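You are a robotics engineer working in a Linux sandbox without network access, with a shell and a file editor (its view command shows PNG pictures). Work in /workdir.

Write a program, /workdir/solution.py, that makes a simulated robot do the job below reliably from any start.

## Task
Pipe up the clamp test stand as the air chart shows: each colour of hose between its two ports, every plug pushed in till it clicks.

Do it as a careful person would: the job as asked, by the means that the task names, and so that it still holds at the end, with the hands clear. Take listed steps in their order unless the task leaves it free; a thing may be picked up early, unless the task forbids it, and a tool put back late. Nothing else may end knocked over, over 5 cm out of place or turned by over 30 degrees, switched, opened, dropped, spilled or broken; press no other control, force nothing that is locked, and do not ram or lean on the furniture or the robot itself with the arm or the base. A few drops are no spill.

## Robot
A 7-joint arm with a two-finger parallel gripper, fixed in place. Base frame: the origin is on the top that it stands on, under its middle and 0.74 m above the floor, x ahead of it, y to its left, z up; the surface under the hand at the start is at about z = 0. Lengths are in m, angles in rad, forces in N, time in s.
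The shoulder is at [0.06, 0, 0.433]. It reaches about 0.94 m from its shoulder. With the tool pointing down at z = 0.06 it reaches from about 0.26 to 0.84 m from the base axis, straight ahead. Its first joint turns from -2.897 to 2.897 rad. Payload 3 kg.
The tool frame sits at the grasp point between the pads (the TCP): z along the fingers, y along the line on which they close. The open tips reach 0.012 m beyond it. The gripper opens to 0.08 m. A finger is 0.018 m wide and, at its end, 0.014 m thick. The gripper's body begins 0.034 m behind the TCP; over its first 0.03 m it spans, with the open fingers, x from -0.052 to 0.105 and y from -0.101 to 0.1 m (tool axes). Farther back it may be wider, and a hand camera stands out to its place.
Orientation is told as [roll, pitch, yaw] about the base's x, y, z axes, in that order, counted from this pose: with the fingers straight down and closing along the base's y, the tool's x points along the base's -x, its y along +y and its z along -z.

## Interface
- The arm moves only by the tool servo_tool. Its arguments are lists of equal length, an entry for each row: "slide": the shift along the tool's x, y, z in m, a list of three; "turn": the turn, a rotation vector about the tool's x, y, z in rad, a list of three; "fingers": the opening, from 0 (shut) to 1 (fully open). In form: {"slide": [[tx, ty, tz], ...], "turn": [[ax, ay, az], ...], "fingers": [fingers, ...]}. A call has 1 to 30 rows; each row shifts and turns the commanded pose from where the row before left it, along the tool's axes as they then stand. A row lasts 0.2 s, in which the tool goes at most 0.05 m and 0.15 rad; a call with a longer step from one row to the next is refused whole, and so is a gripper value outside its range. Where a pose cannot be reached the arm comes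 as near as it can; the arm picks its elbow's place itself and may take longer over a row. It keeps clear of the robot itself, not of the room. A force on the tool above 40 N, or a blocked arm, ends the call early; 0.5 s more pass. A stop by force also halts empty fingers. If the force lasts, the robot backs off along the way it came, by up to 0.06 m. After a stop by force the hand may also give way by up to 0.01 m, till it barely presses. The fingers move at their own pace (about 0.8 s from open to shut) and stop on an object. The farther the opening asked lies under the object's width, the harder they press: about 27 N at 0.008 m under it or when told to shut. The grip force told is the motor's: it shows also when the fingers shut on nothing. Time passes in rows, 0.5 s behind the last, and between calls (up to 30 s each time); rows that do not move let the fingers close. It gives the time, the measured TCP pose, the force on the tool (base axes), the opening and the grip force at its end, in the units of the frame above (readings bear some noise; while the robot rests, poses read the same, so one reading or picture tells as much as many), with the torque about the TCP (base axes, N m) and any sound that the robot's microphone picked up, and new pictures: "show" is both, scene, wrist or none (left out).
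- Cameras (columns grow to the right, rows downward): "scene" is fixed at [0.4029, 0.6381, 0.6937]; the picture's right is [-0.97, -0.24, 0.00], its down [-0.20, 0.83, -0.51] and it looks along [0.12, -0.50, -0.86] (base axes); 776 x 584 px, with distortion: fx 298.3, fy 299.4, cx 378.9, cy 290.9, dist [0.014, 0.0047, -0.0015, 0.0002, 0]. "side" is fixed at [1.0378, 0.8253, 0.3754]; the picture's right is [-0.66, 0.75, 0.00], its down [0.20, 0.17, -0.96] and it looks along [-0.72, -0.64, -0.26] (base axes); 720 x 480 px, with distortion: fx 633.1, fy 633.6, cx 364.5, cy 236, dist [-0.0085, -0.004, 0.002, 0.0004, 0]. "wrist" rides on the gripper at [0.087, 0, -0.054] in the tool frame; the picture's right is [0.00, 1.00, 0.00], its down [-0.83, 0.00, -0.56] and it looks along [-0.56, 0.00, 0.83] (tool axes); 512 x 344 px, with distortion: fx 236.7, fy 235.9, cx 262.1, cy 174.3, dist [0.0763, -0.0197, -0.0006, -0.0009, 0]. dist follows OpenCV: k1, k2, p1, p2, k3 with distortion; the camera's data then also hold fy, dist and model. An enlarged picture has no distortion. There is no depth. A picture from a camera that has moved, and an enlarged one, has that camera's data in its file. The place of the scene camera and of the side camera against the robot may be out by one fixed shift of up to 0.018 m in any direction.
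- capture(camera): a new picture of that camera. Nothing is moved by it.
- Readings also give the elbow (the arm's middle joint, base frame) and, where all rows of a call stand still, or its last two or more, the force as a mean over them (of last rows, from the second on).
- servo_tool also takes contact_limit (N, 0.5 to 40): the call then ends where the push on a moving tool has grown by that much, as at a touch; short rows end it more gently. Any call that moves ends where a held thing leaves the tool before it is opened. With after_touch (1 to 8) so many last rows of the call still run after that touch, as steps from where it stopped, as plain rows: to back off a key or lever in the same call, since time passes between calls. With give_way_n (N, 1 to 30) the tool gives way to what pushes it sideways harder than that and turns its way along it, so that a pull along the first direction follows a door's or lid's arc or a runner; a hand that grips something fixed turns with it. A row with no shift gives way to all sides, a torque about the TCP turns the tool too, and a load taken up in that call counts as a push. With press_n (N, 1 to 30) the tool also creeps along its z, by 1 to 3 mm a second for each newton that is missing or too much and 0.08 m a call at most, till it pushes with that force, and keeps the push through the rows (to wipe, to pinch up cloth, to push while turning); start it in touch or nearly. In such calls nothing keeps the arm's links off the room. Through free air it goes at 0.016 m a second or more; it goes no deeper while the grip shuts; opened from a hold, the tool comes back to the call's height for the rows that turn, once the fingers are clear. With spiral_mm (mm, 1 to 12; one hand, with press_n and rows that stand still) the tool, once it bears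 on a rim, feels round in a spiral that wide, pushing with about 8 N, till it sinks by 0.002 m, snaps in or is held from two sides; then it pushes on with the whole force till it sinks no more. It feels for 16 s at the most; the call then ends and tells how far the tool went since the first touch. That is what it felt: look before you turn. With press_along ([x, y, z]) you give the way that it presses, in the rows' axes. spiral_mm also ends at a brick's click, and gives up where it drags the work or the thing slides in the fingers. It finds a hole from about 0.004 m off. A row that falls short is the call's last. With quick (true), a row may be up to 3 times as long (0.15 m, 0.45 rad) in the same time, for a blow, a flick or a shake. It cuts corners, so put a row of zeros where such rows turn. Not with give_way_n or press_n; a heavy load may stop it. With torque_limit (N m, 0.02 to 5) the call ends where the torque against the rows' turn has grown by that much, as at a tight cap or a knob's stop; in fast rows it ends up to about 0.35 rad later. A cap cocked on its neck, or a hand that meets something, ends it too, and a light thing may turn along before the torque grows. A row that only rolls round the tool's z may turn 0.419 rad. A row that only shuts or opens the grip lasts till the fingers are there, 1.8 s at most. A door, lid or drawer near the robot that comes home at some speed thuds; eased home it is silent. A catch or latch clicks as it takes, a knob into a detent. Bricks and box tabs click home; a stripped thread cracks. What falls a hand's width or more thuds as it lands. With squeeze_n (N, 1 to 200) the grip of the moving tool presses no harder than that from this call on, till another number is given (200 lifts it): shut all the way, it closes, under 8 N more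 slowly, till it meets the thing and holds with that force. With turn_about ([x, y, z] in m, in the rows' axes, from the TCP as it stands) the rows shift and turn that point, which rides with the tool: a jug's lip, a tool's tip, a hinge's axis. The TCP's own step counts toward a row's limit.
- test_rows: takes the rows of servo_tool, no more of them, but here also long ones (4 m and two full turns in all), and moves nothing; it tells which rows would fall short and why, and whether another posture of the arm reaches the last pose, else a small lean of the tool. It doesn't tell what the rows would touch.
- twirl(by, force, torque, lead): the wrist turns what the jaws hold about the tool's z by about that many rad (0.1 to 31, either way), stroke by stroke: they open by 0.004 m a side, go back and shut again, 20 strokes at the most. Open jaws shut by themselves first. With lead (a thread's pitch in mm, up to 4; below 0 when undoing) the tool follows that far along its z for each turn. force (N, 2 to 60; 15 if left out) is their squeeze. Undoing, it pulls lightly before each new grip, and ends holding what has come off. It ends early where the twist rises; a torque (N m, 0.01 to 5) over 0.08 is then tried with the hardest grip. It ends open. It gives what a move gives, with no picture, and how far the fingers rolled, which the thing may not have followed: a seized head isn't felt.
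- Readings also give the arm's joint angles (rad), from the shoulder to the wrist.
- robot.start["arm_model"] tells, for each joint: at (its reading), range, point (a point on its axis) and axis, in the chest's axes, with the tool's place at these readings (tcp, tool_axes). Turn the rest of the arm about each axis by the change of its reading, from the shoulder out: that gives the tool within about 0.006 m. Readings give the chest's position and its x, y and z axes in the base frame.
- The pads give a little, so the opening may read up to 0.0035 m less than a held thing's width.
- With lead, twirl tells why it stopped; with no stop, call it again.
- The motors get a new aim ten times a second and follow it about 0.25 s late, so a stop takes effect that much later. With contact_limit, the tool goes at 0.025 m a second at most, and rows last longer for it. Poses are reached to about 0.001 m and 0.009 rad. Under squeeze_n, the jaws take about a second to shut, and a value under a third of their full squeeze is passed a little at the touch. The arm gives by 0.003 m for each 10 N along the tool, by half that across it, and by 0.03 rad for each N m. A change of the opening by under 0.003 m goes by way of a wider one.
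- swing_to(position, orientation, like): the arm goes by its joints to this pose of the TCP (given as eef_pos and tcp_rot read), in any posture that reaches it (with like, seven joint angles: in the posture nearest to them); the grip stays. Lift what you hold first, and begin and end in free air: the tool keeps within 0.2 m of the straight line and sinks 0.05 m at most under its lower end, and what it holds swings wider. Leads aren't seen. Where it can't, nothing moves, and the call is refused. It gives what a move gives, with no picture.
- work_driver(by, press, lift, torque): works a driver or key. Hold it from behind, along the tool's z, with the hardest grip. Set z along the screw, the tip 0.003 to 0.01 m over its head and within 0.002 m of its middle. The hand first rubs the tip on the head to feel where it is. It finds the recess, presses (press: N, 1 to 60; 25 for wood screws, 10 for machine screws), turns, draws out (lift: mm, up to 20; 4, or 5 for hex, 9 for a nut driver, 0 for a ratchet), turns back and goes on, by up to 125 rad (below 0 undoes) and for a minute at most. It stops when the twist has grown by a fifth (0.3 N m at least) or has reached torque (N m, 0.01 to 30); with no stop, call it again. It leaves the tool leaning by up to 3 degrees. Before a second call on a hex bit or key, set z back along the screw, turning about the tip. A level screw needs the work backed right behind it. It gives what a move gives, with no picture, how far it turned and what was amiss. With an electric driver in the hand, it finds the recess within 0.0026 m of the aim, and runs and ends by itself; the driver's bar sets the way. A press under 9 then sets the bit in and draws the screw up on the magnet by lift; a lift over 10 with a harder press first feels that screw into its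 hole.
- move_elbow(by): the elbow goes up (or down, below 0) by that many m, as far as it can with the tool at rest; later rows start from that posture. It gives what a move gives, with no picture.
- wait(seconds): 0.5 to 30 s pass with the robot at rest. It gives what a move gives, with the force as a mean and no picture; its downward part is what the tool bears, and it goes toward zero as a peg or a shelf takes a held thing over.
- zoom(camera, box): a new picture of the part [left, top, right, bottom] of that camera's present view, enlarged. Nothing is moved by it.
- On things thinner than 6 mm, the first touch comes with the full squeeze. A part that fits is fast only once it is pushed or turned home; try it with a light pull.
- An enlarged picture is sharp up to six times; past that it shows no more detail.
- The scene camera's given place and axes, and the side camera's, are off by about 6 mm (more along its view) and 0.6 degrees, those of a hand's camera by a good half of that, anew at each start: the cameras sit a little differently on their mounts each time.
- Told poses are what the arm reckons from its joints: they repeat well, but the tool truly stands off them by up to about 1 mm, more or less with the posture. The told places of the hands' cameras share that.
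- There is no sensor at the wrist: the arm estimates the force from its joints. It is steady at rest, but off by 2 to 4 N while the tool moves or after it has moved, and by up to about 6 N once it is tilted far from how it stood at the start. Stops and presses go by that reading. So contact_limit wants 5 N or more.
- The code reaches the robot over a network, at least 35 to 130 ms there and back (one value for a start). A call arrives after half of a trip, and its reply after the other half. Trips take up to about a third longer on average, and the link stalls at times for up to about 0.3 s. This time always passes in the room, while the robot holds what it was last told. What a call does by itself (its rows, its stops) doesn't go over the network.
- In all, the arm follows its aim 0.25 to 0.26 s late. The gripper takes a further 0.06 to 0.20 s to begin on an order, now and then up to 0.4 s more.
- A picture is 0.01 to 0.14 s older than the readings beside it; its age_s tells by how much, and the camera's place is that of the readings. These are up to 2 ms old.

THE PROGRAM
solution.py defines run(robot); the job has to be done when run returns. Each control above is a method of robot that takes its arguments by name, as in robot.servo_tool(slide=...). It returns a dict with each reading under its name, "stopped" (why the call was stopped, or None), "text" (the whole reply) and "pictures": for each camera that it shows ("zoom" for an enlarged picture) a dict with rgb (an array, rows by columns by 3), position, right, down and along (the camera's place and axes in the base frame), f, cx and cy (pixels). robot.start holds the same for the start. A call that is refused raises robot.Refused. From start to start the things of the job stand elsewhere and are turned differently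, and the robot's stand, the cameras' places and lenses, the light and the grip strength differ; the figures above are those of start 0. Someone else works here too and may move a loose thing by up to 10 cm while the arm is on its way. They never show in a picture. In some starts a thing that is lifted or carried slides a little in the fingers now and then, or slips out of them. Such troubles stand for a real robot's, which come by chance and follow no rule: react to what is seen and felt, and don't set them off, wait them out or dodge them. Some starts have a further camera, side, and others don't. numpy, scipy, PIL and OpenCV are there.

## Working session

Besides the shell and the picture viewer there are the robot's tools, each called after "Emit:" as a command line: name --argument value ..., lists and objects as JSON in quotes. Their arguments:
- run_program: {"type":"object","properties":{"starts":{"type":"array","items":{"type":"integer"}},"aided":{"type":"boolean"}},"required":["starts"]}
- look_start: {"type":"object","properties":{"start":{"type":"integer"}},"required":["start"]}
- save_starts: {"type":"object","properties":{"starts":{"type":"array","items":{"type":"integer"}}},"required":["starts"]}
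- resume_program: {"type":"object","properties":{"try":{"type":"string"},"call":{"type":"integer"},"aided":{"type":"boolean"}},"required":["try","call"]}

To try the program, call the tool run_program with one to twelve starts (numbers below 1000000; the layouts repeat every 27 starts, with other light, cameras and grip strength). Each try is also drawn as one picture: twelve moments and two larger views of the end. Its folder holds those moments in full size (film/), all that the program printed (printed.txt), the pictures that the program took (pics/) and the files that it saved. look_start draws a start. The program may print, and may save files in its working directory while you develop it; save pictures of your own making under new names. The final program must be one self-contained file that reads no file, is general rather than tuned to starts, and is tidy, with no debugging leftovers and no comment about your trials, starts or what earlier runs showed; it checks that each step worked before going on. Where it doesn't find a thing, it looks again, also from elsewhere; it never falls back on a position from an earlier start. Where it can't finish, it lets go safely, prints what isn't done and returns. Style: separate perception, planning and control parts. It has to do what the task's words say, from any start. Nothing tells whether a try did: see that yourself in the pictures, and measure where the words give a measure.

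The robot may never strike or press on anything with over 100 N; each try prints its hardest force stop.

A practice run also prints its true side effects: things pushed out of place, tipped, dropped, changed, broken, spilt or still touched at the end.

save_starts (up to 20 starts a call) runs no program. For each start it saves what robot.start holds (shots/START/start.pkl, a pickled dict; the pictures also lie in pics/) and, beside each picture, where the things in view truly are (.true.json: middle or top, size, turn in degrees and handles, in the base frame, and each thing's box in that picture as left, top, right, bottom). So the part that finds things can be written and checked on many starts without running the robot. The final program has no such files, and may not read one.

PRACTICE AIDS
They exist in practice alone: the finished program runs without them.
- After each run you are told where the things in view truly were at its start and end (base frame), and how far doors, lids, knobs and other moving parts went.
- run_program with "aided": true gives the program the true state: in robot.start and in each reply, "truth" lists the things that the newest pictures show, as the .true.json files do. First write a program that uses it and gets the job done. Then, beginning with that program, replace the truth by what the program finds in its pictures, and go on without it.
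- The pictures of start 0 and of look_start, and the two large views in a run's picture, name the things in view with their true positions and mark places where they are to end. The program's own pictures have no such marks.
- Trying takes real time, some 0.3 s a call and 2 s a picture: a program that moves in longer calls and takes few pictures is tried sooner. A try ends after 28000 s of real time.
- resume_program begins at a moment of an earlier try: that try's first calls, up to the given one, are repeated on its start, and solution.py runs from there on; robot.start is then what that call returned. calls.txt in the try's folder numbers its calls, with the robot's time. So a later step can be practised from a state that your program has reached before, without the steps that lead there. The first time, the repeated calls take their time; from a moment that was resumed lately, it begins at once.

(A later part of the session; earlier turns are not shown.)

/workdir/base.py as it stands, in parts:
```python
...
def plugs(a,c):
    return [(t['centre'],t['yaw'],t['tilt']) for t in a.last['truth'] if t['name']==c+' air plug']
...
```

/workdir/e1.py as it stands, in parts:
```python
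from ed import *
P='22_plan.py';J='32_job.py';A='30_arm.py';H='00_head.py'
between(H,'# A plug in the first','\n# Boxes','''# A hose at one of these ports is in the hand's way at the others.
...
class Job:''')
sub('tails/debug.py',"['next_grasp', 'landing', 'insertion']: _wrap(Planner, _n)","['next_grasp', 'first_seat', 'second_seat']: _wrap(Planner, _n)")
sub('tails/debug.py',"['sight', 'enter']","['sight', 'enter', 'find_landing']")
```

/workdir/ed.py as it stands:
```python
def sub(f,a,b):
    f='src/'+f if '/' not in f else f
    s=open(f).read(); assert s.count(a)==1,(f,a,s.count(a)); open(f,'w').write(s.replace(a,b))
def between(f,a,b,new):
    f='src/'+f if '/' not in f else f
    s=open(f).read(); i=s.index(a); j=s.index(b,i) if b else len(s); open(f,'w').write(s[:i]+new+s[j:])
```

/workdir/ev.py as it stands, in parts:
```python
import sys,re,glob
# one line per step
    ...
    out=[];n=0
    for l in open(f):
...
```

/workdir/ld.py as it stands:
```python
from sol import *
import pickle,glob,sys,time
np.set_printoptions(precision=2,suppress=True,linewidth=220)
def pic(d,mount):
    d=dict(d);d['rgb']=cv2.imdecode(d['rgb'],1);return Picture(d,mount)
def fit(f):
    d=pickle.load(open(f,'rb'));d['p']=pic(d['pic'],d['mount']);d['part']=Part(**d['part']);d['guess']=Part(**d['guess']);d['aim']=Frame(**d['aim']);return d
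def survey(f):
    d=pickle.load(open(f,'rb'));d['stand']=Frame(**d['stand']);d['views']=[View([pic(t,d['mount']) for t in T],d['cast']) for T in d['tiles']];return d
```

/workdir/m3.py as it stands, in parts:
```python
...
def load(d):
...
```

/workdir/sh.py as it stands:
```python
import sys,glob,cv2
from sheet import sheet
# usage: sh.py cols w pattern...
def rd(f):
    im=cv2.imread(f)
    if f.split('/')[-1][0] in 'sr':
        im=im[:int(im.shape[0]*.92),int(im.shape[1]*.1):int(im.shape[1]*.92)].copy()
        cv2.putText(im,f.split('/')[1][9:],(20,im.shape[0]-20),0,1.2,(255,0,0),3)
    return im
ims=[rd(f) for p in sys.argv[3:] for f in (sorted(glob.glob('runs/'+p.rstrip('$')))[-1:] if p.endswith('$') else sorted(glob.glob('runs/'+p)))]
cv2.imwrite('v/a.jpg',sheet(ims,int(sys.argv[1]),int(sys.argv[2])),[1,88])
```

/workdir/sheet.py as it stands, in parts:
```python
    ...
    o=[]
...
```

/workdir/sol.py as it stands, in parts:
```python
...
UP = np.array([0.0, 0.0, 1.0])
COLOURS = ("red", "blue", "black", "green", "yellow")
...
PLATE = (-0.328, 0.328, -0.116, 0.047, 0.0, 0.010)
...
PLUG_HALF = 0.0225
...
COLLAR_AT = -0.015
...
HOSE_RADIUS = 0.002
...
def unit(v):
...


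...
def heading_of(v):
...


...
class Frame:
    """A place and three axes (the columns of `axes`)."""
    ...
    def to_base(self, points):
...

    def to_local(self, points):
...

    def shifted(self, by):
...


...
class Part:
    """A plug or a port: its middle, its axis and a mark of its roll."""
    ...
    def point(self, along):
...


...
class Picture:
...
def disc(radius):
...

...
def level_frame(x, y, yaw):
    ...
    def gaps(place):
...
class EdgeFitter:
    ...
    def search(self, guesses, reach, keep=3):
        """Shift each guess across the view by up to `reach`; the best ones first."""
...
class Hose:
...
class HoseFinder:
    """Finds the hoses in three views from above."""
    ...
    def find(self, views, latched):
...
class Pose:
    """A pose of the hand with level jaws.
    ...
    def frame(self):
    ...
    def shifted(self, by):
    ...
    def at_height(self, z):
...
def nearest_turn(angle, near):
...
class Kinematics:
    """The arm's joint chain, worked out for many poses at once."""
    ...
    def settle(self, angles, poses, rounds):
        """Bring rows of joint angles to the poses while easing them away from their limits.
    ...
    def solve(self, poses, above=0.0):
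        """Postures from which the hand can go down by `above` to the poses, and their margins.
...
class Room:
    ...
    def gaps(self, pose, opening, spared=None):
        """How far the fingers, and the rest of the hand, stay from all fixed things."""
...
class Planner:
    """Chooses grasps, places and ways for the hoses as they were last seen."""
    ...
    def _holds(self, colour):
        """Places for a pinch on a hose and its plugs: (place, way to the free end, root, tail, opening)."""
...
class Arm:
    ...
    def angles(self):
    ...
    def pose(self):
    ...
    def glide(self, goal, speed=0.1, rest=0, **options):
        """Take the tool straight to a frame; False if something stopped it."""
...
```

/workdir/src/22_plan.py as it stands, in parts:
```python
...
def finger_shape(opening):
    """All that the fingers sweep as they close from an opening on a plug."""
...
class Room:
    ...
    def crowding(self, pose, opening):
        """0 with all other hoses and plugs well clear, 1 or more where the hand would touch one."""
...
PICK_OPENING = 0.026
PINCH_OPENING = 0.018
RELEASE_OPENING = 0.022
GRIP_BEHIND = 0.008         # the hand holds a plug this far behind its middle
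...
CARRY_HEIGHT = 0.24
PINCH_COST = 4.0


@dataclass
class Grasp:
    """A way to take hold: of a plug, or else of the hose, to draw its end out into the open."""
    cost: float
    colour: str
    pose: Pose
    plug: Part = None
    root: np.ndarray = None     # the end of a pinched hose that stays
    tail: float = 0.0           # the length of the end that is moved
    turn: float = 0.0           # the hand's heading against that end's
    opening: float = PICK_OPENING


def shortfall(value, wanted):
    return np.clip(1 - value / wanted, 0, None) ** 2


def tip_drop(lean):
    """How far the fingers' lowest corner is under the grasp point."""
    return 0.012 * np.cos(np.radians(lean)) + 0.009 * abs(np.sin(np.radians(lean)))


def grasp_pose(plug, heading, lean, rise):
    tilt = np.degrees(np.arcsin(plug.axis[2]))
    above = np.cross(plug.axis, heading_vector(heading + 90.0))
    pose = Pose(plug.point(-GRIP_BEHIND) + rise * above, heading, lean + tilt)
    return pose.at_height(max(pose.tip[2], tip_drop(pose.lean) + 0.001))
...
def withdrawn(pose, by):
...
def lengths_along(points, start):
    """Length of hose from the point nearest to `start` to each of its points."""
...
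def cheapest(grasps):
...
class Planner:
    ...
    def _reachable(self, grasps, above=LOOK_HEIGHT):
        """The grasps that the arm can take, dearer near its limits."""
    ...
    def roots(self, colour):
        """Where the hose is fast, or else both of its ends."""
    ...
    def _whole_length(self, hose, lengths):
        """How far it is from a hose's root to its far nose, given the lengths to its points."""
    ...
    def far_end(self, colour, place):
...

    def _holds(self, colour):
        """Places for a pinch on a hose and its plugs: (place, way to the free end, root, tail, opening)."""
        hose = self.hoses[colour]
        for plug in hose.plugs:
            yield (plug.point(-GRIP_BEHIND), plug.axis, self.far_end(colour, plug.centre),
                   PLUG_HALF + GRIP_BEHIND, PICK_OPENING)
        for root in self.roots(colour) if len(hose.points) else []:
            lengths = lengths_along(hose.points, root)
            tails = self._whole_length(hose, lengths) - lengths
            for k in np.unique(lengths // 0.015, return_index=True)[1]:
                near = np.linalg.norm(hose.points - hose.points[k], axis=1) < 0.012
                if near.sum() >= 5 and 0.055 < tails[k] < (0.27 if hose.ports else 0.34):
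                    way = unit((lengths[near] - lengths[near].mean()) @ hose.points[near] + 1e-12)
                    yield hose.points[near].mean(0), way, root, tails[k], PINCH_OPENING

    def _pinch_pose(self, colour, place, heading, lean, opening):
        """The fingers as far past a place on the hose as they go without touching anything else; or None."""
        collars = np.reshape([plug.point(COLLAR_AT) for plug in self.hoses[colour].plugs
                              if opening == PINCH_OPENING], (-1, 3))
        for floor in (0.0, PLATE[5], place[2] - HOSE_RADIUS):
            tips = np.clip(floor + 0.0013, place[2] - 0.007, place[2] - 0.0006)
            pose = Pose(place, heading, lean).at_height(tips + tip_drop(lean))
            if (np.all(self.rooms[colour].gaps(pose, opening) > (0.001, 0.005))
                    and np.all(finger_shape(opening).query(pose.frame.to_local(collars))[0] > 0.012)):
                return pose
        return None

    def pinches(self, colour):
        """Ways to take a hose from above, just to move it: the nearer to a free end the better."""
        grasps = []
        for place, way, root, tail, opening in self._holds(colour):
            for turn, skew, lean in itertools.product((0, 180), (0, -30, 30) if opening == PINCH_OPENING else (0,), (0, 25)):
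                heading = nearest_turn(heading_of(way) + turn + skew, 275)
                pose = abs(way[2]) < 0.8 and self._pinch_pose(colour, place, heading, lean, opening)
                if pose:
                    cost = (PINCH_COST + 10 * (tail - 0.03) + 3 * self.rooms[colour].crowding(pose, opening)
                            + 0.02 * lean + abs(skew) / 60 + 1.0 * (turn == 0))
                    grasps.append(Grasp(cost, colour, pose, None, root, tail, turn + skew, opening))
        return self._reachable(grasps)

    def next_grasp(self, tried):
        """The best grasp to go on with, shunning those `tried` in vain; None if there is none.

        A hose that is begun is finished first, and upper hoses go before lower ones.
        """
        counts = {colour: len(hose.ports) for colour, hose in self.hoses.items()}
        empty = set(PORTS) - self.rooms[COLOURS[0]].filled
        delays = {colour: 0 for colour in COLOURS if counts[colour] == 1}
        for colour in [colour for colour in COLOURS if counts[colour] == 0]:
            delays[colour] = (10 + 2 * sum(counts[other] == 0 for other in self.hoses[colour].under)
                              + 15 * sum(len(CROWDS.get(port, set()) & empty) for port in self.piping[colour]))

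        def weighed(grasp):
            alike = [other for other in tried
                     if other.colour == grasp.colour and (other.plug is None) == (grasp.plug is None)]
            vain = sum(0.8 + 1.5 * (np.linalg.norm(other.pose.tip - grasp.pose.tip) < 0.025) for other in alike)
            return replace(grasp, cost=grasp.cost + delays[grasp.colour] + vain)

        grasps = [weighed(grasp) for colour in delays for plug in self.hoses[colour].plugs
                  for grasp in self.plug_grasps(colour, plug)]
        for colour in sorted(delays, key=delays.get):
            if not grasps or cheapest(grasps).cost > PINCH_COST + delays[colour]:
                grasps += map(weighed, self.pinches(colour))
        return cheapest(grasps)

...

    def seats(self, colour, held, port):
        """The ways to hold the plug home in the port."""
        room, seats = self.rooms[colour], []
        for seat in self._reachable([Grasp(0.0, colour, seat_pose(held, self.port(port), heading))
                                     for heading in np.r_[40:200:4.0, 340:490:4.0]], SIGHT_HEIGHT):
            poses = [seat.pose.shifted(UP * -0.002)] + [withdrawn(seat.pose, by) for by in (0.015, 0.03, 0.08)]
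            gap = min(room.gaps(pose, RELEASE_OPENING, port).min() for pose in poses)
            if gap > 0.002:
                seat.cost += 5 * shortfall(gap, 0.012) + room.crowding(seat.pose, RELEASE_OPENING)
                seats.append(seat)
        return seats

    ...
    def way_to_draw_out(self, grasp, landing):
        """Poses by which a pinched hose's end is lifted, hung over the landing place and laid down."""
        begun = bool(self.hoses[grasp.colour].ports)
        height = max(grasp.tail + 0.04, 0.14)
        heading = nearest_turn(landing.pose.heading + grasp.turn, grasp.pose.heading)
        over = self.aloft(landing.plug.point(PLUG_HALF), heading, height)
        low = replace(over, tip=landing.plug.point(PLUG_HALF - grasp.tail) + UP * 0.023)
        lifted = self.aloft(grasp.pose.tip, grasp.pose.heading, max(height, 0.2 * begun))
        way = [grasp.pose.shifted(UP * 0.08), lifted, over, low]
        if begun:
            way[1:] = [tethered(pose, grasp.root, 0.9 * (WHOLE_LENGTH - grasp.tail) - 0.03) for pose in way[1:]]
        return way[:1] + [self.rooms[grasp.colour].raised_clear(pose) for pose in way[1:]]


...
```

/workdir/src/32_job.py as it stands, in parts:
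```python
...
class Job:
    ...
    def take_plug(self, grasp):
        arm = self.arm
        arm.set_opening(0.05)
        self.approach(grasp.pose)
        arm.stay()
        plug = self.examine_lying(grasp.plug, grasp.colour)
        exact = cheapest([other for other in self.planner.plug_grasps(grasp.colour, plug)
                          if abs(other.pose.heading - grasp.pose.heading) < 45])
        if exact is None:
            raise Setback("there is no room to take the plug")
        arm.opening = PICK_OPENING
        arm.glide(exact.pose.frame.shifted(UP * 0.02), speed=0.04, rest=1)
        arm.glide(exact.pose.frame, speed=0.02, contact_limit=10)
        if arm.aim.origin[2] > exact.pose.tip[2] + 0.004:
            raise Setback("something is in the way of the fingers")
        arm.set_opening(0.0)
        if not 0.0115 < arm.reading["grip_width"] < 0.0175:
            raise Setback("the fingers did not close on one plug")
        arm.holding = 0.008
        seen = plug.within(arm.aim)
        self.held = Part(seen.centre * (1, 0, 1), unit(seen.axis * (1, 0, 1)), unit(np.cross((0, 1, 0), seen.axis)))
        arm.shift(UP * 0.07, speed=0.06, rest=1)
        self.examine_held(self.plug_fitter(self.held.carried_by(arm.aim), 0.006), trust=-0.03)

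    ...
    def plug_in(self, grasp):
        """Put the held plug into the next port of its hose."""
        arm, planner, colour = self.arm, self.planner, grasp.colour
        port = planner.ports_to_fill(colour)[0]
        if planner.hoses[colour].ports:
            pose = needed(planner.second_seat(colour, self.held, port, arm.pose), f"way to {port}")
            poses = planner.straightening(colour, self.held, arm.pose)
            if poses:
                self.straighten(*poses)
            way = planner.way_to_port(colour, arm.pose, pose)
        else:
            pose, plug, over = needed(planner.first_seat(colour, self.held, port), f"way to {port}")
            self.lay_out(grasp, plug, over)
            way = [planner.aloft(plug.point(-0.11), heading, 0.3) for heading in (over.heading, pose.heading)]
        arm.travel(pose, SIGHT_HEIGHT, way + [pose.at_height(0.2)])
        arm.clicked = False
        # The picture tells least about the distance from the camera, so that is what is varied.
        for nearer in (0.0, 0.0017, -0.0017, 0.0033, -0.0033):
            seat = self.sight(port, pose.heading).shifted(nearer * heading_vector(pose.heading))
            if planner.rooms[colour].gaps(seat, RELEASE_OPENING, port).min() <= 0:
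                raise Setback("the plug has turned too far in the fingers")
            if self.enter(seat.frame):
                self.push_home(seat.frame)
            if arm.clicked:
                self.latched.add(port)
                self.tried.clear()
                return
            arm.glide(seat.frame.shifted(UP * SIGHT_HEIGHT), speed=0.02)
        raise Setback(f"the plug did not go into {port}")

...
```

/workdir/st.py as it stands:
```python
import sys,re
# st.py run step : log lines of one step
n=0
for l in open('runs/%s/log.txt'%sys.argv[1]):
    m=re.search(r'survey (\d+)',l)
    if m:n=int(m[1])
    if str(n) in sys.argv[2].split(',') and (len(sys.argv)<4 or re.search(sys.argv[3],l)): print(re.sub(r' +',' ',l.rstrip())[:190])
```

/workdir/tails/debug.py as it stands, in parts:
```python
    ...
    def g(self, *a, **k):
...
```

```bash
cd /workdir; cp -r src src_v4; python ev.py '020_start*'; python sh.py 3 640 '020_start54/r*.jpg$' '020_start82/r*.jpg$' '020_start57/r*.jpg$' '020_start33/r*.jpg$' '020_start10/r*.jpg$' '020_start12/r*.jpg$'; grep -h -B9 -A3 "passed its" runs/020_start*/log.txt | cut -c1-220 | tr -s ' '; tail -22 runs/020_start12/log.txt | cut -c1-200| tr -s ' '
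```

```text
020_start10 1:bla+* 2:bla+* 3:blu+* 4:blu+* 5:yel~ 6:yel+* 7:yel+* 8:gre+* 9:gre+* 10:red~ 11:red+* 12:red+*
020_start12 1:bla+* 2:bla+* 3:yel~ 4:yel+* 5:yel~ 6:yel[F40@c333]+* 7:gre+* 8:gre~ 9:gre+* 10:red+* 11:red+*
020_start33 1:bla+* 2:bla+* 3:blu+* 4:blu+* 5:red+* 6:red+* 7:yel~ 8:yel+* 9:yel+* 10:gre+* 11:gre+*
020_start54 1:bla+*[BLK@c103][BLK@c105][F40@c106] 2:bla+* 3:yel~ 4:yel+* 5:yel~ 6:yel+* 7:gre+* 8:gre+* 9:blu~ 10:blu~ 11:blu+* 12:blu~ 13:blu+* 14:red+* 15:red+*
020_start57 1:bla+*[REF@c106] 2:bla-+* 3:yel[REF@c204]+* 4:yel~ 5:yel+* 6:gre+* 7:gre~ 8:gre+* 9:blu~ 10:blu+* 11:blu+* 12:red+* 13:red+*
020_start82 1:bla+* 2:bla+* 3:yel~ 4:yel+* 5:yel~ 6:yel+* 7:gre+* 8:gre~ 9:gre+* 10:blu~ 11:blu+* 12:blu+* 13:red---+* 14:red~ 15:red+*
 391.9 c325 < next_grasp . -> Grasp(1.3 yellow Pose([0.3878 0.3411 0.016 ] h75 l45.0) plug tail 0.00)
 391.9 c325 > take_plug
 398.9 c326 servo [0.4303, 0.42, 0.4229] h270 l40 F [-0.4, 0.7, -1.0] w 0.0499 
 401.1 c327 swing [0.4093, 0.3809, 0.331] h238 l-3 F [-0.7, 0.8, 0.9] w 0.0499 
 404.7 c328 swing [0.3878, 0.3414, 0.2392] h95 l45 F [-0.9, 1.0, 1.2] w 0.0499 
 406.4 c329 swing [0.3876, 0.3408, 0.0561] h75 l45 F [-0.1, -0.3, -0.2] w 0.0499 
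 407.2 c330 servo [0.3876, 0.341, 0.0563] h75 l45 F [0.1, -0.3, -0.5] w 0.0499 
 407.2 c331 fit 19 plug_edges q0.74 Part([0.3907 0.3499 0.007 ] [0.258 0.966 0.026]) moved [0.7706 0.9884 0.0158] tool [-28.2 0.5 41.1] ang 46.5 -0.1
 408.9 c332 servo [0.3887, 0.3421, 0.0359] h75 l47 F [0.8, 0.7, -0.1] w 0.026 
 410.7 c333 servo [0.3884, 0.3419, 0.0159] h75 l47 F [0.6, 1.1, 0.2] w 0.026 STOP stopped in row 5: the force on the tool passed its limit at 40 N (the readings are from after the stop); the c
 411.9 c334 servo [0.3884, 0.3419, 0.016] h75 l47 F [0.5, 0.8, 0.3] w 0.0147 
 413.9 c335 servo [0.3893, 0.3422, 0.086] h75 l47 F [0.3, 0.8, -1.1] w 0.0147 
 413.9 c336 fit 20 plug_edges q0.80 Part([0.3909 0.3502 0.0771] [0.264 0.964 0.025]) moved [0.4081 0.3216 0.0885] tool [-0.4 0.3 12.4] ang 44.9 0.2
--
 113.0 c99 servo [0.6514, 0.0482, 0.0954] h148 l-60 F [-0.4, 1.2, 5.4] w 0.0126 
 113.0 c99 < enter . -> True
 114.9 c100 servo [0.6516, 0.048, 0.0882] h148 l-60 F [-3.6, -0.7, 10.3] w 0.0126 
 115.9 c101 servo [0.6516, 0.0478, 0.0864] h148 l-60 F [-0.8, -0.9, 9.6] w 0.0126 heard: snap
 117.0 c102 servo [0.6515, 0.0478, 0.0859] h148 l-60 F [-2.6, -1.4, 15.9] w 0.0126 
 118.2 c103 servo [0.6514, 0.0478, 0.086] h148 l-60 F [1.3, -0.8, 1.4] w 0.0126 STOP stopped in row 3: the arm was blocked (forearm on something outside); the commanded pose is now the measured o
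 118.2 c103 > let_go
 119.5 c104 servo [0.6514, 0.0478, 0.0859] h148 l-60 F [0.4, -0.4, 0.7] w 0.0218 
 121.2 c105 servo [0.638, 0.0587, 0.1045] h148 l-66 F [5.0, 1.7, 2.2] w 0.0218 STOP stopped in row 4: the arm was blocked (hand on something outside); the commanded pose is now the measured one
 122.9 c106 servo [0.6318, 0.0637, 0.1154] h147 l-69 F [1.2, -2.0, 1.3] w 0.0218 OFF 0.039 STOP stopped in row 3: the force on the tool passed its limit at 44 N (the readings are from after the stop); the c
 125.5 c107 servo [0.6337, 0.0637, 0.3004] h147 l-68 F [0.7, 0.2, -0.7] w 0.0218 
 127.2 c108 servo [0.6337, 0.0638, 0.3002] h148 l-68 F [0.7, 0.0, 0.1] w 0.08 
 130.9 c109 swing [0.5668, 0.1024, 0.3344] h241 l17 F [0.7, -0.2, 0.3] w 0.08 
 806.1 c646 swing [0.4312, 0.4192, 0.4226] h270 l40 F [-1.7, -0.3, -0.3] w 0.0801 
 807.7 c647 servo [0.4302, 0.42, 0.4226] h270 l40 F [-1.4, -0.2, -0.2] w 0.0801 
 807.7 c653 survey 12 blue 249 [0.551 0.253 0.007] h6 t0 [0.108 0.256 0.007] h180 t0
 807.7 c653 < next_grasp . -> None
 815.3 c654 servo [0.4303, 0.42, 0.4226] h270 l40 F [-1.9, -0.4, -0.5] w 0.0801 
 817.2 c655 swing [0.4105, 0.2976, 0.4078] h270 l22 F [-0.7, 0.4, -0.5] w 0.0801 
 818.0 c656 servo [0.4105, 0.2979, 0.4077] h270 l22 F [-0.7, 0.6, -0.8] w 0.0801 
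 820.3 c663 swing [0.591, 0.2982, 0.4064] h270 l22 F [-2.2, 0.6, -0.5] w 0.0801 
 821.1 c664 servo [0.5906, 0.2985, 0.4069] h270 l22 F [-1.4, 0.5, -0.4] w 0.0801 
 823.4 c671 swing [0.4802, 0.4496, 0.3928] h270 l40 F [-1.2, 0.6, 0.2] w 0.0801 
 824.1 c672 servo [0.4803, 0.4495, 0.3925] h270 l40 F [-1.2, 0.6, -0.6] w 0.0801 
 824.1 c678 survey 13 blue 251 [0.551 0.254 0.007] h6 t0 [0.108 0.256 0.007] h180 t0
 824.1 c678 < next_grasp . -> None
 831.1 c679 servo [0.4803, 0.4495, 0.3926] h270 l40 F [-1.3, 0.8, -0.9] w 0.0801 
 833.2 c680 swing [0.3802, 0.3282, 0.4776] h270 l22 F [-1.4, -0.2, 1.8] w 0.0801 
 833.9 c681 servo [0.3804, 0.3284, 0.4775] h270 l22 F [-1.2, -0.6, 1.3] w 0.0801 
 836.2 c688 swing [0.5608, 0.3281, 0.4775] h270 l22 F [-1.8, 0.3, 0.3] w 0.0801 
 837.0 c689 servo [0.5604, 0.3282, 0.4775] h270 l22 F [-1.6, -0.1, 0.0] w 0.0801 
 839.5 c696 swing [0.4503, 0.4801, 0.4625] h270 l40 F [0.2, 0.5, -0.5] w 0.0801 
 840.3 c697 servo [0.4505, 0.48, 0.4624] h270 l40 F [0.3, 0.9, -0.5] w 0.0801 
 840.3 c703 survey 14 blue 246 [0.549 0.253 0.007] h6 t0 [0.109 0.256 0.009] h180 t0
 840.3 c703 < next_grasp . -> None
```

View /workdir/v/a.jpg

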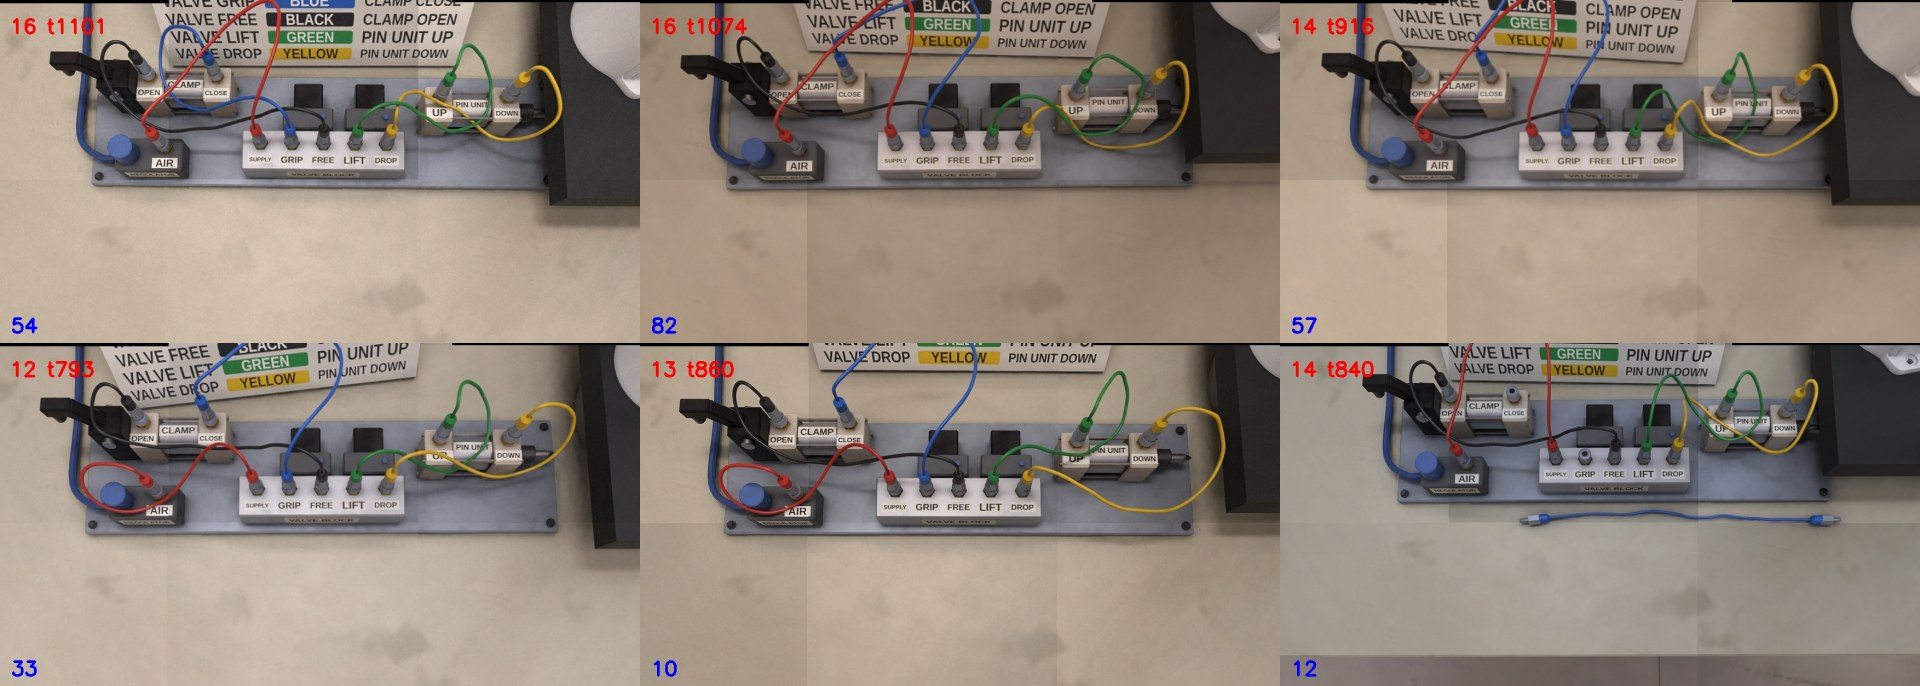

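```bash
cd /workdir && cat >> ld.py <<'E'
PIP=dict(red=['valve SUPPLY','regulator AIR'],blue=['valve GRIP','clamp CLOSE'],black=['valve FREE','clamp OPEN'],green=['valve LIFT','pin unit UP'],yellow=['valve DROP','pin unit DOWN'])
def planner(run,n):
    K=Kinematics(pickle.load(open('shots/0/start.pkl','rb')))
    d=survey('runs/%s/s%02d.pkl'%(run,n));K.stand=d['stand'];F=HoseFinder(d['stand'],PIP)
    F.dark_marks=[(v,cv2.dilate(v.masks['black'],disc(4))) for v in survey('runs/%s/s01.pkl'%run)['views']]
    return Planner(K,d['stand'],PIP,F.find(d['views'],d['latched']))
def gs(g): return g and '%.1f %s %s h%.0f l%.0f %s tail %.2f turn %.0f'%(g.cost,g.colour,g.pose.tip.round(3).tolist(),g.pose.heading,g.pose.lean,'plug' if g.plug else 'pinch',g.tail,g.turn)
E
python - <<'E'
from ld import *
P=planner('020_start12',12)
for place,way,root,tail,op in list(P._holds('blue'))[::3]:
    print(P.stand.to_local(place).round(3).tolist(),'%.2f'%tail,[ (1000*P.rooms['blue'].gaps(Pose(place,heading_of(way)+s,0).at_height(.0133),op)[1]).round() for s in (0,30,-30,45,-45,60,-60,180,210,150)])
E
grep -n "^ *33[2-4]" runs/020_start12/calls.txt | cut -c1-600; python st.py 020_start54 1 'fit|sight'; python sh.py 3 640 020_start12/f019.jpg 020_start12/r06.jpg 020_start54/f005.jpg
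```

```text
[0.112, 0.075, 0.007] 0.03 [np.float64(3.0), np.float64(8.0), np.float64(0.0), np.float64(5.0), np.float64(0.0), np.float64(5.0), np.float64(0.0), np.float64(3.0), np.float64(4.0), np.float64(0.0)]
[-0.026, 0.066, 0.002] 0.32 [np.float64(0.0), np.float64(0.0), np.float64(0.0), np.float64(0.0), np.float64(0.0), np.float64(0.0), np.float64(0.0), np.float64(0.0), np.float64(0.0), np.float64(0.0)]
[-0.073, 0.064, 0.005] 0.28 [np.float64(0.0), np.float64(0.0), np.float64(0.0), np.float64(0.0), np.float64(5.0), np.float64(0.0), np.float64(5.0), np.float64(0.0), np.float64(0.0), np.float64(0.0)]
[-0.116, 0.071, 0.003] 0.23 [np.float64(1.0), np.float64(0.0), np.float64(11.0), np.float64(0.0), np.float64(16.0), np.float64(0.0), np.float64(16.0), np.float64(1.0), np.float64(0.0), np.float64(0.0)]
[-0.161, 0.071, 0.004] 0.19 [np.float64(0.0), np.float64(0.0), np.float64(0.0), np.float64(0.0), np.float64(11.0), np.float64(0.0), np.float64(19.0), np.float64(0.0), np.float64(0.0), np.float64(0.0)]
[-0.204, 0.073, 0.003] 0.14 [np.float64(0.0), np.float64(-2.0), np.float64(-2.0), np.float64(-2.0), np.float64(-2.0), np.float64(4.0), np.float64(-2.0), np.float64(0.0), np.float64(3.0), np.float64(-2.0)]
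[-0.251, 0.076, 0.004] 0.10 [np.float64(1.0), np.float64(-2.0), np.float64(-2.0), np.float64(-2.0), np.float64(-2.0), np.float64(-2.0), np.float64(-2.0), np.float64(1.0), np.float64(-2.0), np.float64(-2.0)]
[-0.191, 0.072, 0.003] 0.34 [np.float64(0.0), np.float64(1.0), np.float64(8.0), np.float64(7.0), np.float64(-2.0), np.float64(5.0), np.float64(-2.0), np.float64(0.0), np.float64(-2.0), np.float64(8.0)]
[-0.144, 0.072, 0.003] 0.29 [np.float64(0.0), np.float64(0.0), np.float64(1.0), np.float64(0.0), np.float64(0.0), np.float64(5.0), np.float64(0.0), np.float64(0.0), np.float64(0.0), np.float64(1.0)]
[-0.1, 0.068, 0.003] 0.25 [np.float64(0.0), np.float64(0.0), np.float64(0.0), np.float64(0.0), np.float64(0.0), np.float64(0.0), np.float64(0.0), np.float64(0.0), np.float64(0.0), np.float64(5.0)]
[-0.054, 0.063, 0.005] 0.20 [np.float64(0.0), np.float64(0.0), np.float64(0.0), np.float64(0.0), np.float64(0.0), np.float64(0.0), np.float64(0.0), np.float64(0.0), np.float64(0.0), np.float64(0.0)]
[-0.008, 0.067, 0.002] 0.16 [np.float64(0.0), np.float64(0.0), np.float64(0.0), np.float64(0.0), np.float64(0.0), np.float64(2.0), np.float64(0.0), np.float64(0.0), np.float64(0.0), np.float64(0.0)]
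[0.036, 0.066, 0.003] 0.11 [np.float64(0.0), np.float64(0.0), np.float64(0.0), np.float64(0.0), np.float64(0.0), np.float64(4.0), np.float64(0.0), np.float64(0.0), np.float64(0.0), np.float64(0.0)]
[0.08, 0.071, 0.004] 0.07 [np.float64(0.0), np.float64(5.0), np.float64(0.0), np.float64(5.0), np.float64(0.0), np.float64(8.0), np.float64(0.0), np.float64(0.0), np.float64(0.0), np.float64(0.0)]
332:332 408.9 s servo_tool
333:333 410.7 s servo_tool
334:334 411.9 s servo_tool
 59.7 c76 fit 1 plug_edges q0.80 Part([0.6289 0.3195 0.0073] [0.983 0.18 0.023]) moved [-0.3945 0.3468 0.3363] tool [-26.1 -0.4 41.8] ang 50.3 -1.4
 66.6 c81 fit 2 plug_edges q0.78 Part([0.6283 0.3201 0.0771] [0.982 0.185 0.026]) moved [-0.5825 0.5963 -0.2425] tool [-0.4 -0.7 11.9] ang 49.2 -0.3
 66.6 c81 fit 3 plug_edges q0.82 Part([0.6283 0.32 0.0769] [0.982 0.185 0.03 ]) moved [-0.6143 0.5905 -0.4639] tool [-0.5 -0.7 12. ] ang 49.4 -0.3
 109.3 c97 fit 4 plug_edges q0.39 Part([0.6619 0.042 0.1031] [-0.006 -0.008 -1. ]) moved [ 0.1906 0.5863 -0.9255] tool [ 0.3 -0.1 12.5] ang 49.5 -0.6
 109.3 c97 fit 5 plug_edges q0.74 Part([0.6626 0.0416 0.1023] [-0.162 0.078 -0.984]) moved [ 0.9745 0.2313 -1.682 ] tool [ 0.3 0. 13.7] ang 59.7 -1.1
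 109.3 c97 fit 6 port_edges q0.73 Part([0.6617 0.0414 0.0703] [ 0. -0. 1.]) moved [ 0.0363 -0.0048 -0.1871] tool [25. -0.7 34. ] ang -130.6 0.0
 109.3 c97 < sight clamp OPEN 148.000 -> Pose([0.6518 0.0476 0.087 ] h148 l-59.7)
```

View /workdir/v/a.jpg

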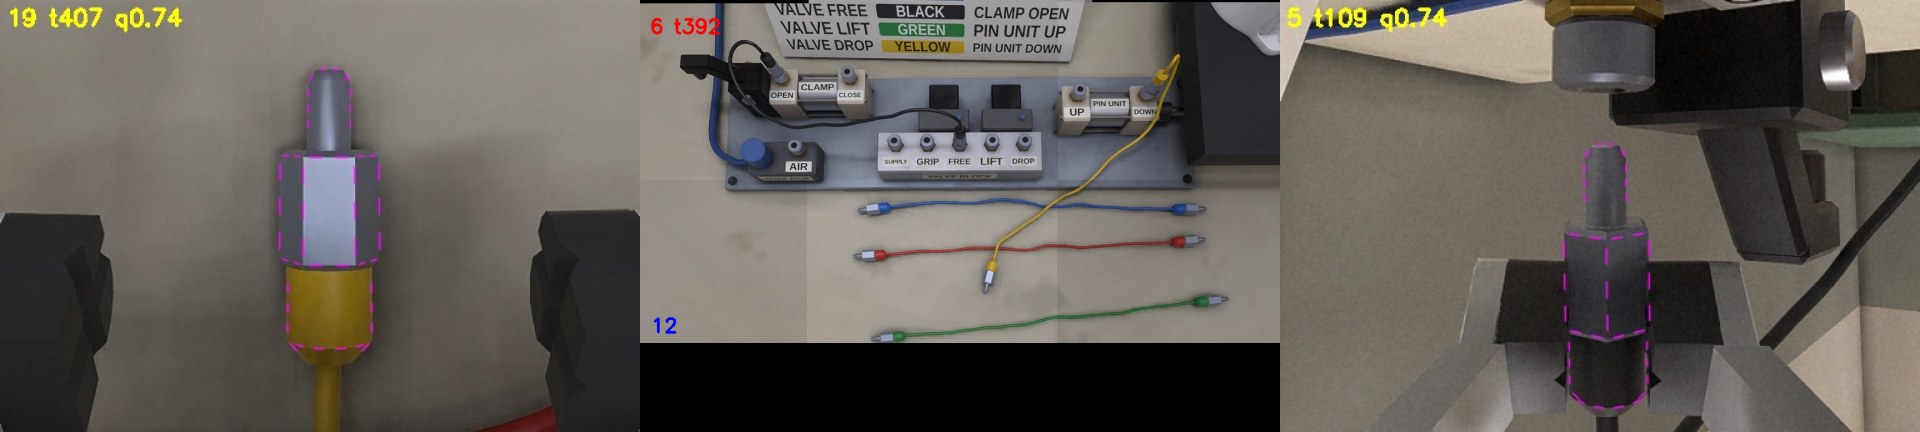

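```bash
cd /workdir && python - <<'E'
from ed import *
f='22_plan.py'
between(f,'    def _holds','    def next_grasp','''    def _holds(self, colour):
        """The places for a pinch on a hose and on its plugs."""
        hose = self.hoses[colour]
        for plug in hose.plugs:
            yield Hold(plug.point(-GRIP_BEHIND), plug.axis, self.far_end(colour, plug.centre), PLUG_HALF + GRIP_BEHIND)
        for root in self.roots(colour) if len(hose.points) else []:
            lengths = lengths_along(hose.points, root)
            tails = self._whole_length(hose, lengths) - lengths
            for k in np.unique(lengths // 0.015, return_index=True)[1]:
                near = np.linalg.norm(hose.points - hose.points[k], axis=1) < 0.012
                if near.sum() >= 5 and 0.055 < tails[k] < (0.27 if hose.ports else 0.34):
                    way = unit((lengths[near] - lengths[near].mean()) @ hose.points[near] + 1e-12)
                    yield Hold(hose.points[near].mean(0), way, root, tails[k])

    def _pinch_pose(self, colour, hold, heading, lean, opening):
        """The fingers as far past a hold as they go without touching anything else; or None."""
        collars = np.reshape([plug.point(COLLAR_AT) for plug in self.hoses[colour].plugs if not hold.on_plug], (-1, 3))
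        floors = np.array([0.0, PLATE[5], hold.place[2] - HOSE_RADIUS * (1 + hold.on_plug)])
        for tips in np.unique(np.clip(floors + 0.0013, hold.place[2] - 0.007, floors[-1] + 0.0014)):
            pose = Pose(hold.place, heading, lean).at_height(tips + tip_drop(lean))
            if (np.all(self.rooms[colour].gaps(pose, opening) > (0.001, 0.004))
                    and np.all(finger_shape(opening).query(pose.frame.to_local(collars))[0] > 0.012)):
                return pose
        return None

    def pinches(self, colour):
        """Ways to take a hose just to move it, the nearer to a free end the better; awkward ones if need be."""
        holds = [hold for hold in self._holds(colour) if abs(hold.way[2]) < 0.8]
        grasps = []
        for styles in PINCH_STYLES:
            found = []
            for hold, turn, (skew, lean, narrower) in itertools.product(holds, (0, 180), styles):
                opening = (PICK_OPENING if hold.on_plug else PINCH_OPENING) - narrower
                heading = nearest_turn(heading_of(hold.way) + turn + skew, 275)
                pose = self._pinch_pose(colour, hold, heading, lean, opening)
                if pose and (abs(skew) + 3000 * narrower < 20 or not hold.on_plug):
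                    cost = (PINCH_COST + 10 * (hold.tail - 0.03) + 3 * self.rooms[colour].crowding(pose, opening)
                            + 0.02 * lean + abs(skew) / 60 + 300 * narrower + 1.0 * (turn == 0))
                    found.append(Grasp(cost, colour, pose, None, hold, turn + skew, opening))
            grasps += self._reachable(sorted(found, key=lambda grasp: grasp.cost)[:200])
            if grasps and cheapest(grasps).cost < PINCH_COST + 3:
                break
        return grasps

''')
between(f,'@dataclass\nclass Grasp','def shortfall','''@dataclass
class Hold:
    """A place on a hose, the way and the length from there to the end to be moved, and the end that stays."""
    place: np.ndarray
    way: np.ndarray
    root: np.ndarray
    tail: float

    @property
    def on_plug(self):
        return self.tail < 2 * PLUG_HALF


@dataclass
class Grasp:
    """A way to take a plug for plugging in, or else to pinch a hold and draw the hose's end into the open."""
    cost: float
    colour: str
    pose: Pose
    plug: Part = None
    hold: Hold = None
    turn: float = 0.0           # the hand's heading against the hold's way
    opening: float = PICK_OPENING


''')
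sub(f,'''PINCH_COST = 4.0
''','''PINCH_COST = 4.0
# Pinches as (skew to the hose, lean, how much less the fingers open): the plain ones, then the awkward ones.
PINCH_STYLES = (list(itertools.product((0, -30, 30), (0, 25), (0.0,))),
                list(itertools.product((-15, 15), (0, 25, 45), (0.0,))) + [(-40, 45, 0.0), (40, 45, 0.0)],
                list(itertools.product((0, -15, 15, -30, 30), (0, 35), (0.005,))))
''')
s=open('src/'+f).read().replace('grasp.tail','grasp.hold.tail').replace('grasp.root','grasp.hold.root');open('src/'+f,'w').write(s)
sub('32_job.py','grasp.root','grasp.hold.root')
sub('32_job.py','arm.glide(exact.pose.frame, speed=0.02, contact_limit=10)','arm.glide(exact.pose.frame, speed=0.01, contact_limit=10)')
sub('tails/debug.py',"x.tail)","x.hold.tail if x.hold else 0)")
s=open('ld.py').read().replace('g.tail,g.turn','g.hold.tail if g.hold else 0,g.turn');open('ld.py','w').write(s)
# seat check
sub(f,'''    def seats(self, colour, held, port):''','''    def _seat_gap(self, colour, seat, port):
        """The hand's least gap to fixed things as it pushes a plug home and draws back."""
        poses = [seat.shifted(UP * -0.002)] + [withdrawn(seat, by) for by in (0.015, 0.03, 0.08)]
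        return min(self.rooms[colour].gaps(pose, RELEASE_OPENING, port).min() for pose in poses)

    def seat_is_clear(self, colour, seat, port, angles):
        """Whether hand and arm get to a seat from the posture just over it."""
        return self._seat_gap(colour, seat, port) > 0 and self.kinematics.settle(angles[None], [seat], 5)[1][0] > -0.05

    def seats(self, colour, held, port):''')
between(f,'''            poses = [seat.pose.shifted(UP * -0.002)]''','''            if gap > 0.002''','''            gap = self._seat_gap(colour, seat.pose, port)
''')
sub('32_job.py','if planner.rooms[colour].gaps(seat, RELEASE_OPENING, port).min() <= 0:','if not planner.seat_is_clear(colour, seat, port, arm.angles):')
E
./build.sh tails/debug.py; cat > k12.py <<'E'
from ld import *
P=planner('020_start12',12);t=time.time();print([gs(g) for g in sorted(P.pinches('blue'),key=lambda g:g.cost)[:3]],time.time()-t)
K=P.kinematics
for o in ((.43,.178),(.48,.128)):
  S=level_frame(*o,0);K.stand=S
  for y in (.06,.067,.075,.085):
    for x in (-.11,0,.11):
        H={c:Hose(np.array([[2.,2,0]]),[],set(PIP[c]),set()) for c in COLOURS}
        pts=S.to_base(np.c_[np.arange(-.2,.2,.002)+x,np.full(200,y),np.full(200,.003)])
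        H['blue']=Hose(pts,[Part(S.to_base([x+s*.2225,y,.007]),np.array([s,0,0.]),UP) for s in (1,-1)],set(),set())
        t=time.time();print(o,x,y,gs(Planner(K,S,PIP,H).next_grasp([])),'%.1f'%(time.time()-t))
E
python k12.py
cat > k13.py <<'E'
# replay the seat check on logged sights
from ld import *
import re
K=Kinematics(pickle.load(open('shots/0/start.pkl','rb')))
for f in sorted(glob.glob('runs/020*/log.txt')):
    n=0;first=None
    for l in open(f):
        m=re.search(r'survey (\d+)',l)
        if m:n=int(m[1])
        m=re.search(r'< (first_seat|second_seat) (\w+).*-> Pose\(\[(.*?)\] h(\S+) l(\S+)\)',l)
        if m: c=m[2];first=Pose(np.array(m[3].split(),float),float(m[4]),float(m[5]))
        m=re.search(r'< sight (.*) [\d.]+ -> Pose\(\[(.*?)\] h(\S+) l(\S+)\)',l)
        if m:
            d=pickle.load(open(f.replace('log.txt','s%02d.pkl'%n),'rb'));S=K.stand=Frame(**d['stand'])
            P=Planner(K,S,PIP,{k:Hose(np.array([[2.,2,0]]),[],set(PIP[k])&d['latched'],set()) for k in COLOURS})
            s=Pose(np.array(m[2].split(),float),float(m[3]),float(m[4]));q=K.solve([first],.024)[0]
            g=P._seat_gap(c,s,m[1]);mg=K.settle(q,[s],5)[1][0]
            if g<.004 or mg<.1: print(f[9:17],n,m[1],s.heading,first.lean,s.lean,'gap %.1f margin %.2f'%(g*1000,mg))
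E
python k13.py
```

```text
['7.1 blue [0.166, 0.254, 0.016] h217 l45 pinch tail 0.08 turn 40', '7.2 blue [0.18, 0.254, 0.016] h219 l45 pinch tail 0.10 turn 40', '7.4 blue [0.193, 0.253, 0.016] h216 l45 pinch tail 0.11 turn 40'] 13.008731842041016
(0.43, 0.178) -0.11 0.06 None 13.5
(0.43, 0.178) 0 0.06 None 13.2
(0.43, 0.178) 0.11 0.06 None 12.4
(0.43, 0.178) -0.11 0.067 None 14.5
(0.43, 0.178) 0 0.067 None 15.7
(0.43, 0.178) 0.11 0.067 None 13.4
(0.43, 0.178) -0.11 0.075 15.4 blue [0.496, 0.253, 0.016] h210 l25 pinch tail 0.07 turn 210 4.3
(0.43, 0.178) 0 0.075 14.6 blue [0.59, 0.253, 0.013] h180 l0 pinch tail 0.09 turn 180 4.0
(0.43, 0.178) 0.11 0.075 15.4 blue [0.364, 0.253, 0.016] h330 l25 pinch tail 0.07 turn 150 3.8
(0.43, 0.178) -0.11 0.085 14.5 blue [0.534, 0.263, 0.016] h180 l25 pinch tail 0.03 turn 180 3.6
(0.43, 0.178) 0 0.085 10.0 blue [0.216, 0.263, 0.016] h180 l45 plug tail 0.00 turn 0 0.3
(0.43, 0.178) 0.11 0.085 14.0 blue [0.754, 0.263, 0.013] h180 l0 pinch tail 0.03 turn 180 3.7
(0.48, 0.128) -0.11 0.06 None 13.7
(0.48, 0.128) 0 0.06 None 14.3
(0.48, 0.128) 0.11 0.06 None 13.7
(0.48, 0.128) -0.11 0.067 None 13.0
(0.48, 0.128) 0 0.067 None 15.2
(0.48, 0.128) 0.11 0.067 None 13.8
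(0.48, 0.128) -0.11 0.075 15.4 blue [0.546, 0.203, 0.016] h210 l25 pinch tail 0.07 turn 210 3.5
(0.48, 0.128) 0 0.075 14.6 blue [0.64, 0.203, 0.013] h180 l0 pinch tail 0.09 turn 180 3.2
(0.48, 0.128) 0.11 0.075 15.4 blue [0.414, 0.203, 0.016] h330 l25 pinch tail 0.07 turn 150 3.8
(0.48, 0.128) -0.11 0.085 14.5 blue [0.584, 0.213, 0.016] h180 l25 pinch tail 0.03 turn 180 4.4
(0.48, 0.128) 0 0.085 10.0 blue [0.265, 0.213, 0.016] h180 l45 plug tail 0.00 turn 0 0.3
(0.48, 0.128) 0.11 0.085 14.4 blue [0.804, 0.213, 0.013] h180 l0 pinch tail 0.03 turn 180 4.4
start10/ 1 clamp OPEN 152.0 -45.1 -44.9 gap 4.0 margin 0.24
start10/ 9 valve LIFT 92.0 -45.7 -45.5 gap 2.7 margin 0.15
start12/ 1 clamp OPEN 152.0 -45.4 -45.2 gap 3.9 margin 0.18
start12/ 9 valve LIFT 92.0 -44.9 -44.7 gap 2.0 margin 0.08
start33/ 11 valve LIFT 88.0 -44.9 -44.8 gap 3.4 margin 0.20
start54/ 1 clamp OPEN 148.0 -49.4 -59.7 gap 0.2 margin -0.20
start54/ 7 pin unit UP 416.0 -44.9 -51.3 gap 1.8 margin 0.46
start54/ 8 valve LIFT 92.0 -45.3 -44.9 gap 2.5 margin 0.14
start57/ 8 valve LIFT 88.0 -46.3 -46.3 gap 3.5 margin 0.12
start82/ 7 pin unit UP 416.0 -45.3 -51.4 gap 0.0 margin 0.54
start82/ 9 valve LIFT 92.0 -44.4 -44.5 gap 3.7 margin 0.08
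```

```bash
cd /workdir && python - <<'E'
from ed import *
f='22_plan.py'
between(f,'    def _seat_gap','    def seats(','''    def seat_is_clear(self, colour, seat, port, angles):
        """Whether hand and arm get to a seat from the posture just over it."""
        return (self.rooms[colour].gaps(seat, RELEASE_OPENING, port).min() > 0
                and self.kinematics.settle(angles[None], [seat], 5)[1][0] > -0.05)

''')
sub(f,'''            gap = self._seat_gap(colour, seat.pose, port)
''','''            poses = [seat.pose.shifted(UP * -0.002)] + [withdrawn(seat.pose, by) for by in (0.015, 0.03, 0.08)]
            gap = min(room.gaps(pose, RELEASE_OPENING, port).min() for pose in poses)
''')
E
./build.sh tails/debug.py; python -c "import solution"; python k13.py | head -3
```

```text
Traceback (most recent call last):
  File "/workdir/k13.py", line 17, in <module>
    g=P._seat_gap(c,s,m[1]);mg=K.settle(q,[s],5)[1][0]
      ^^^^^^^^^^^
AttributeError: 'Planner' object has no attribute '_seat_gap'
```

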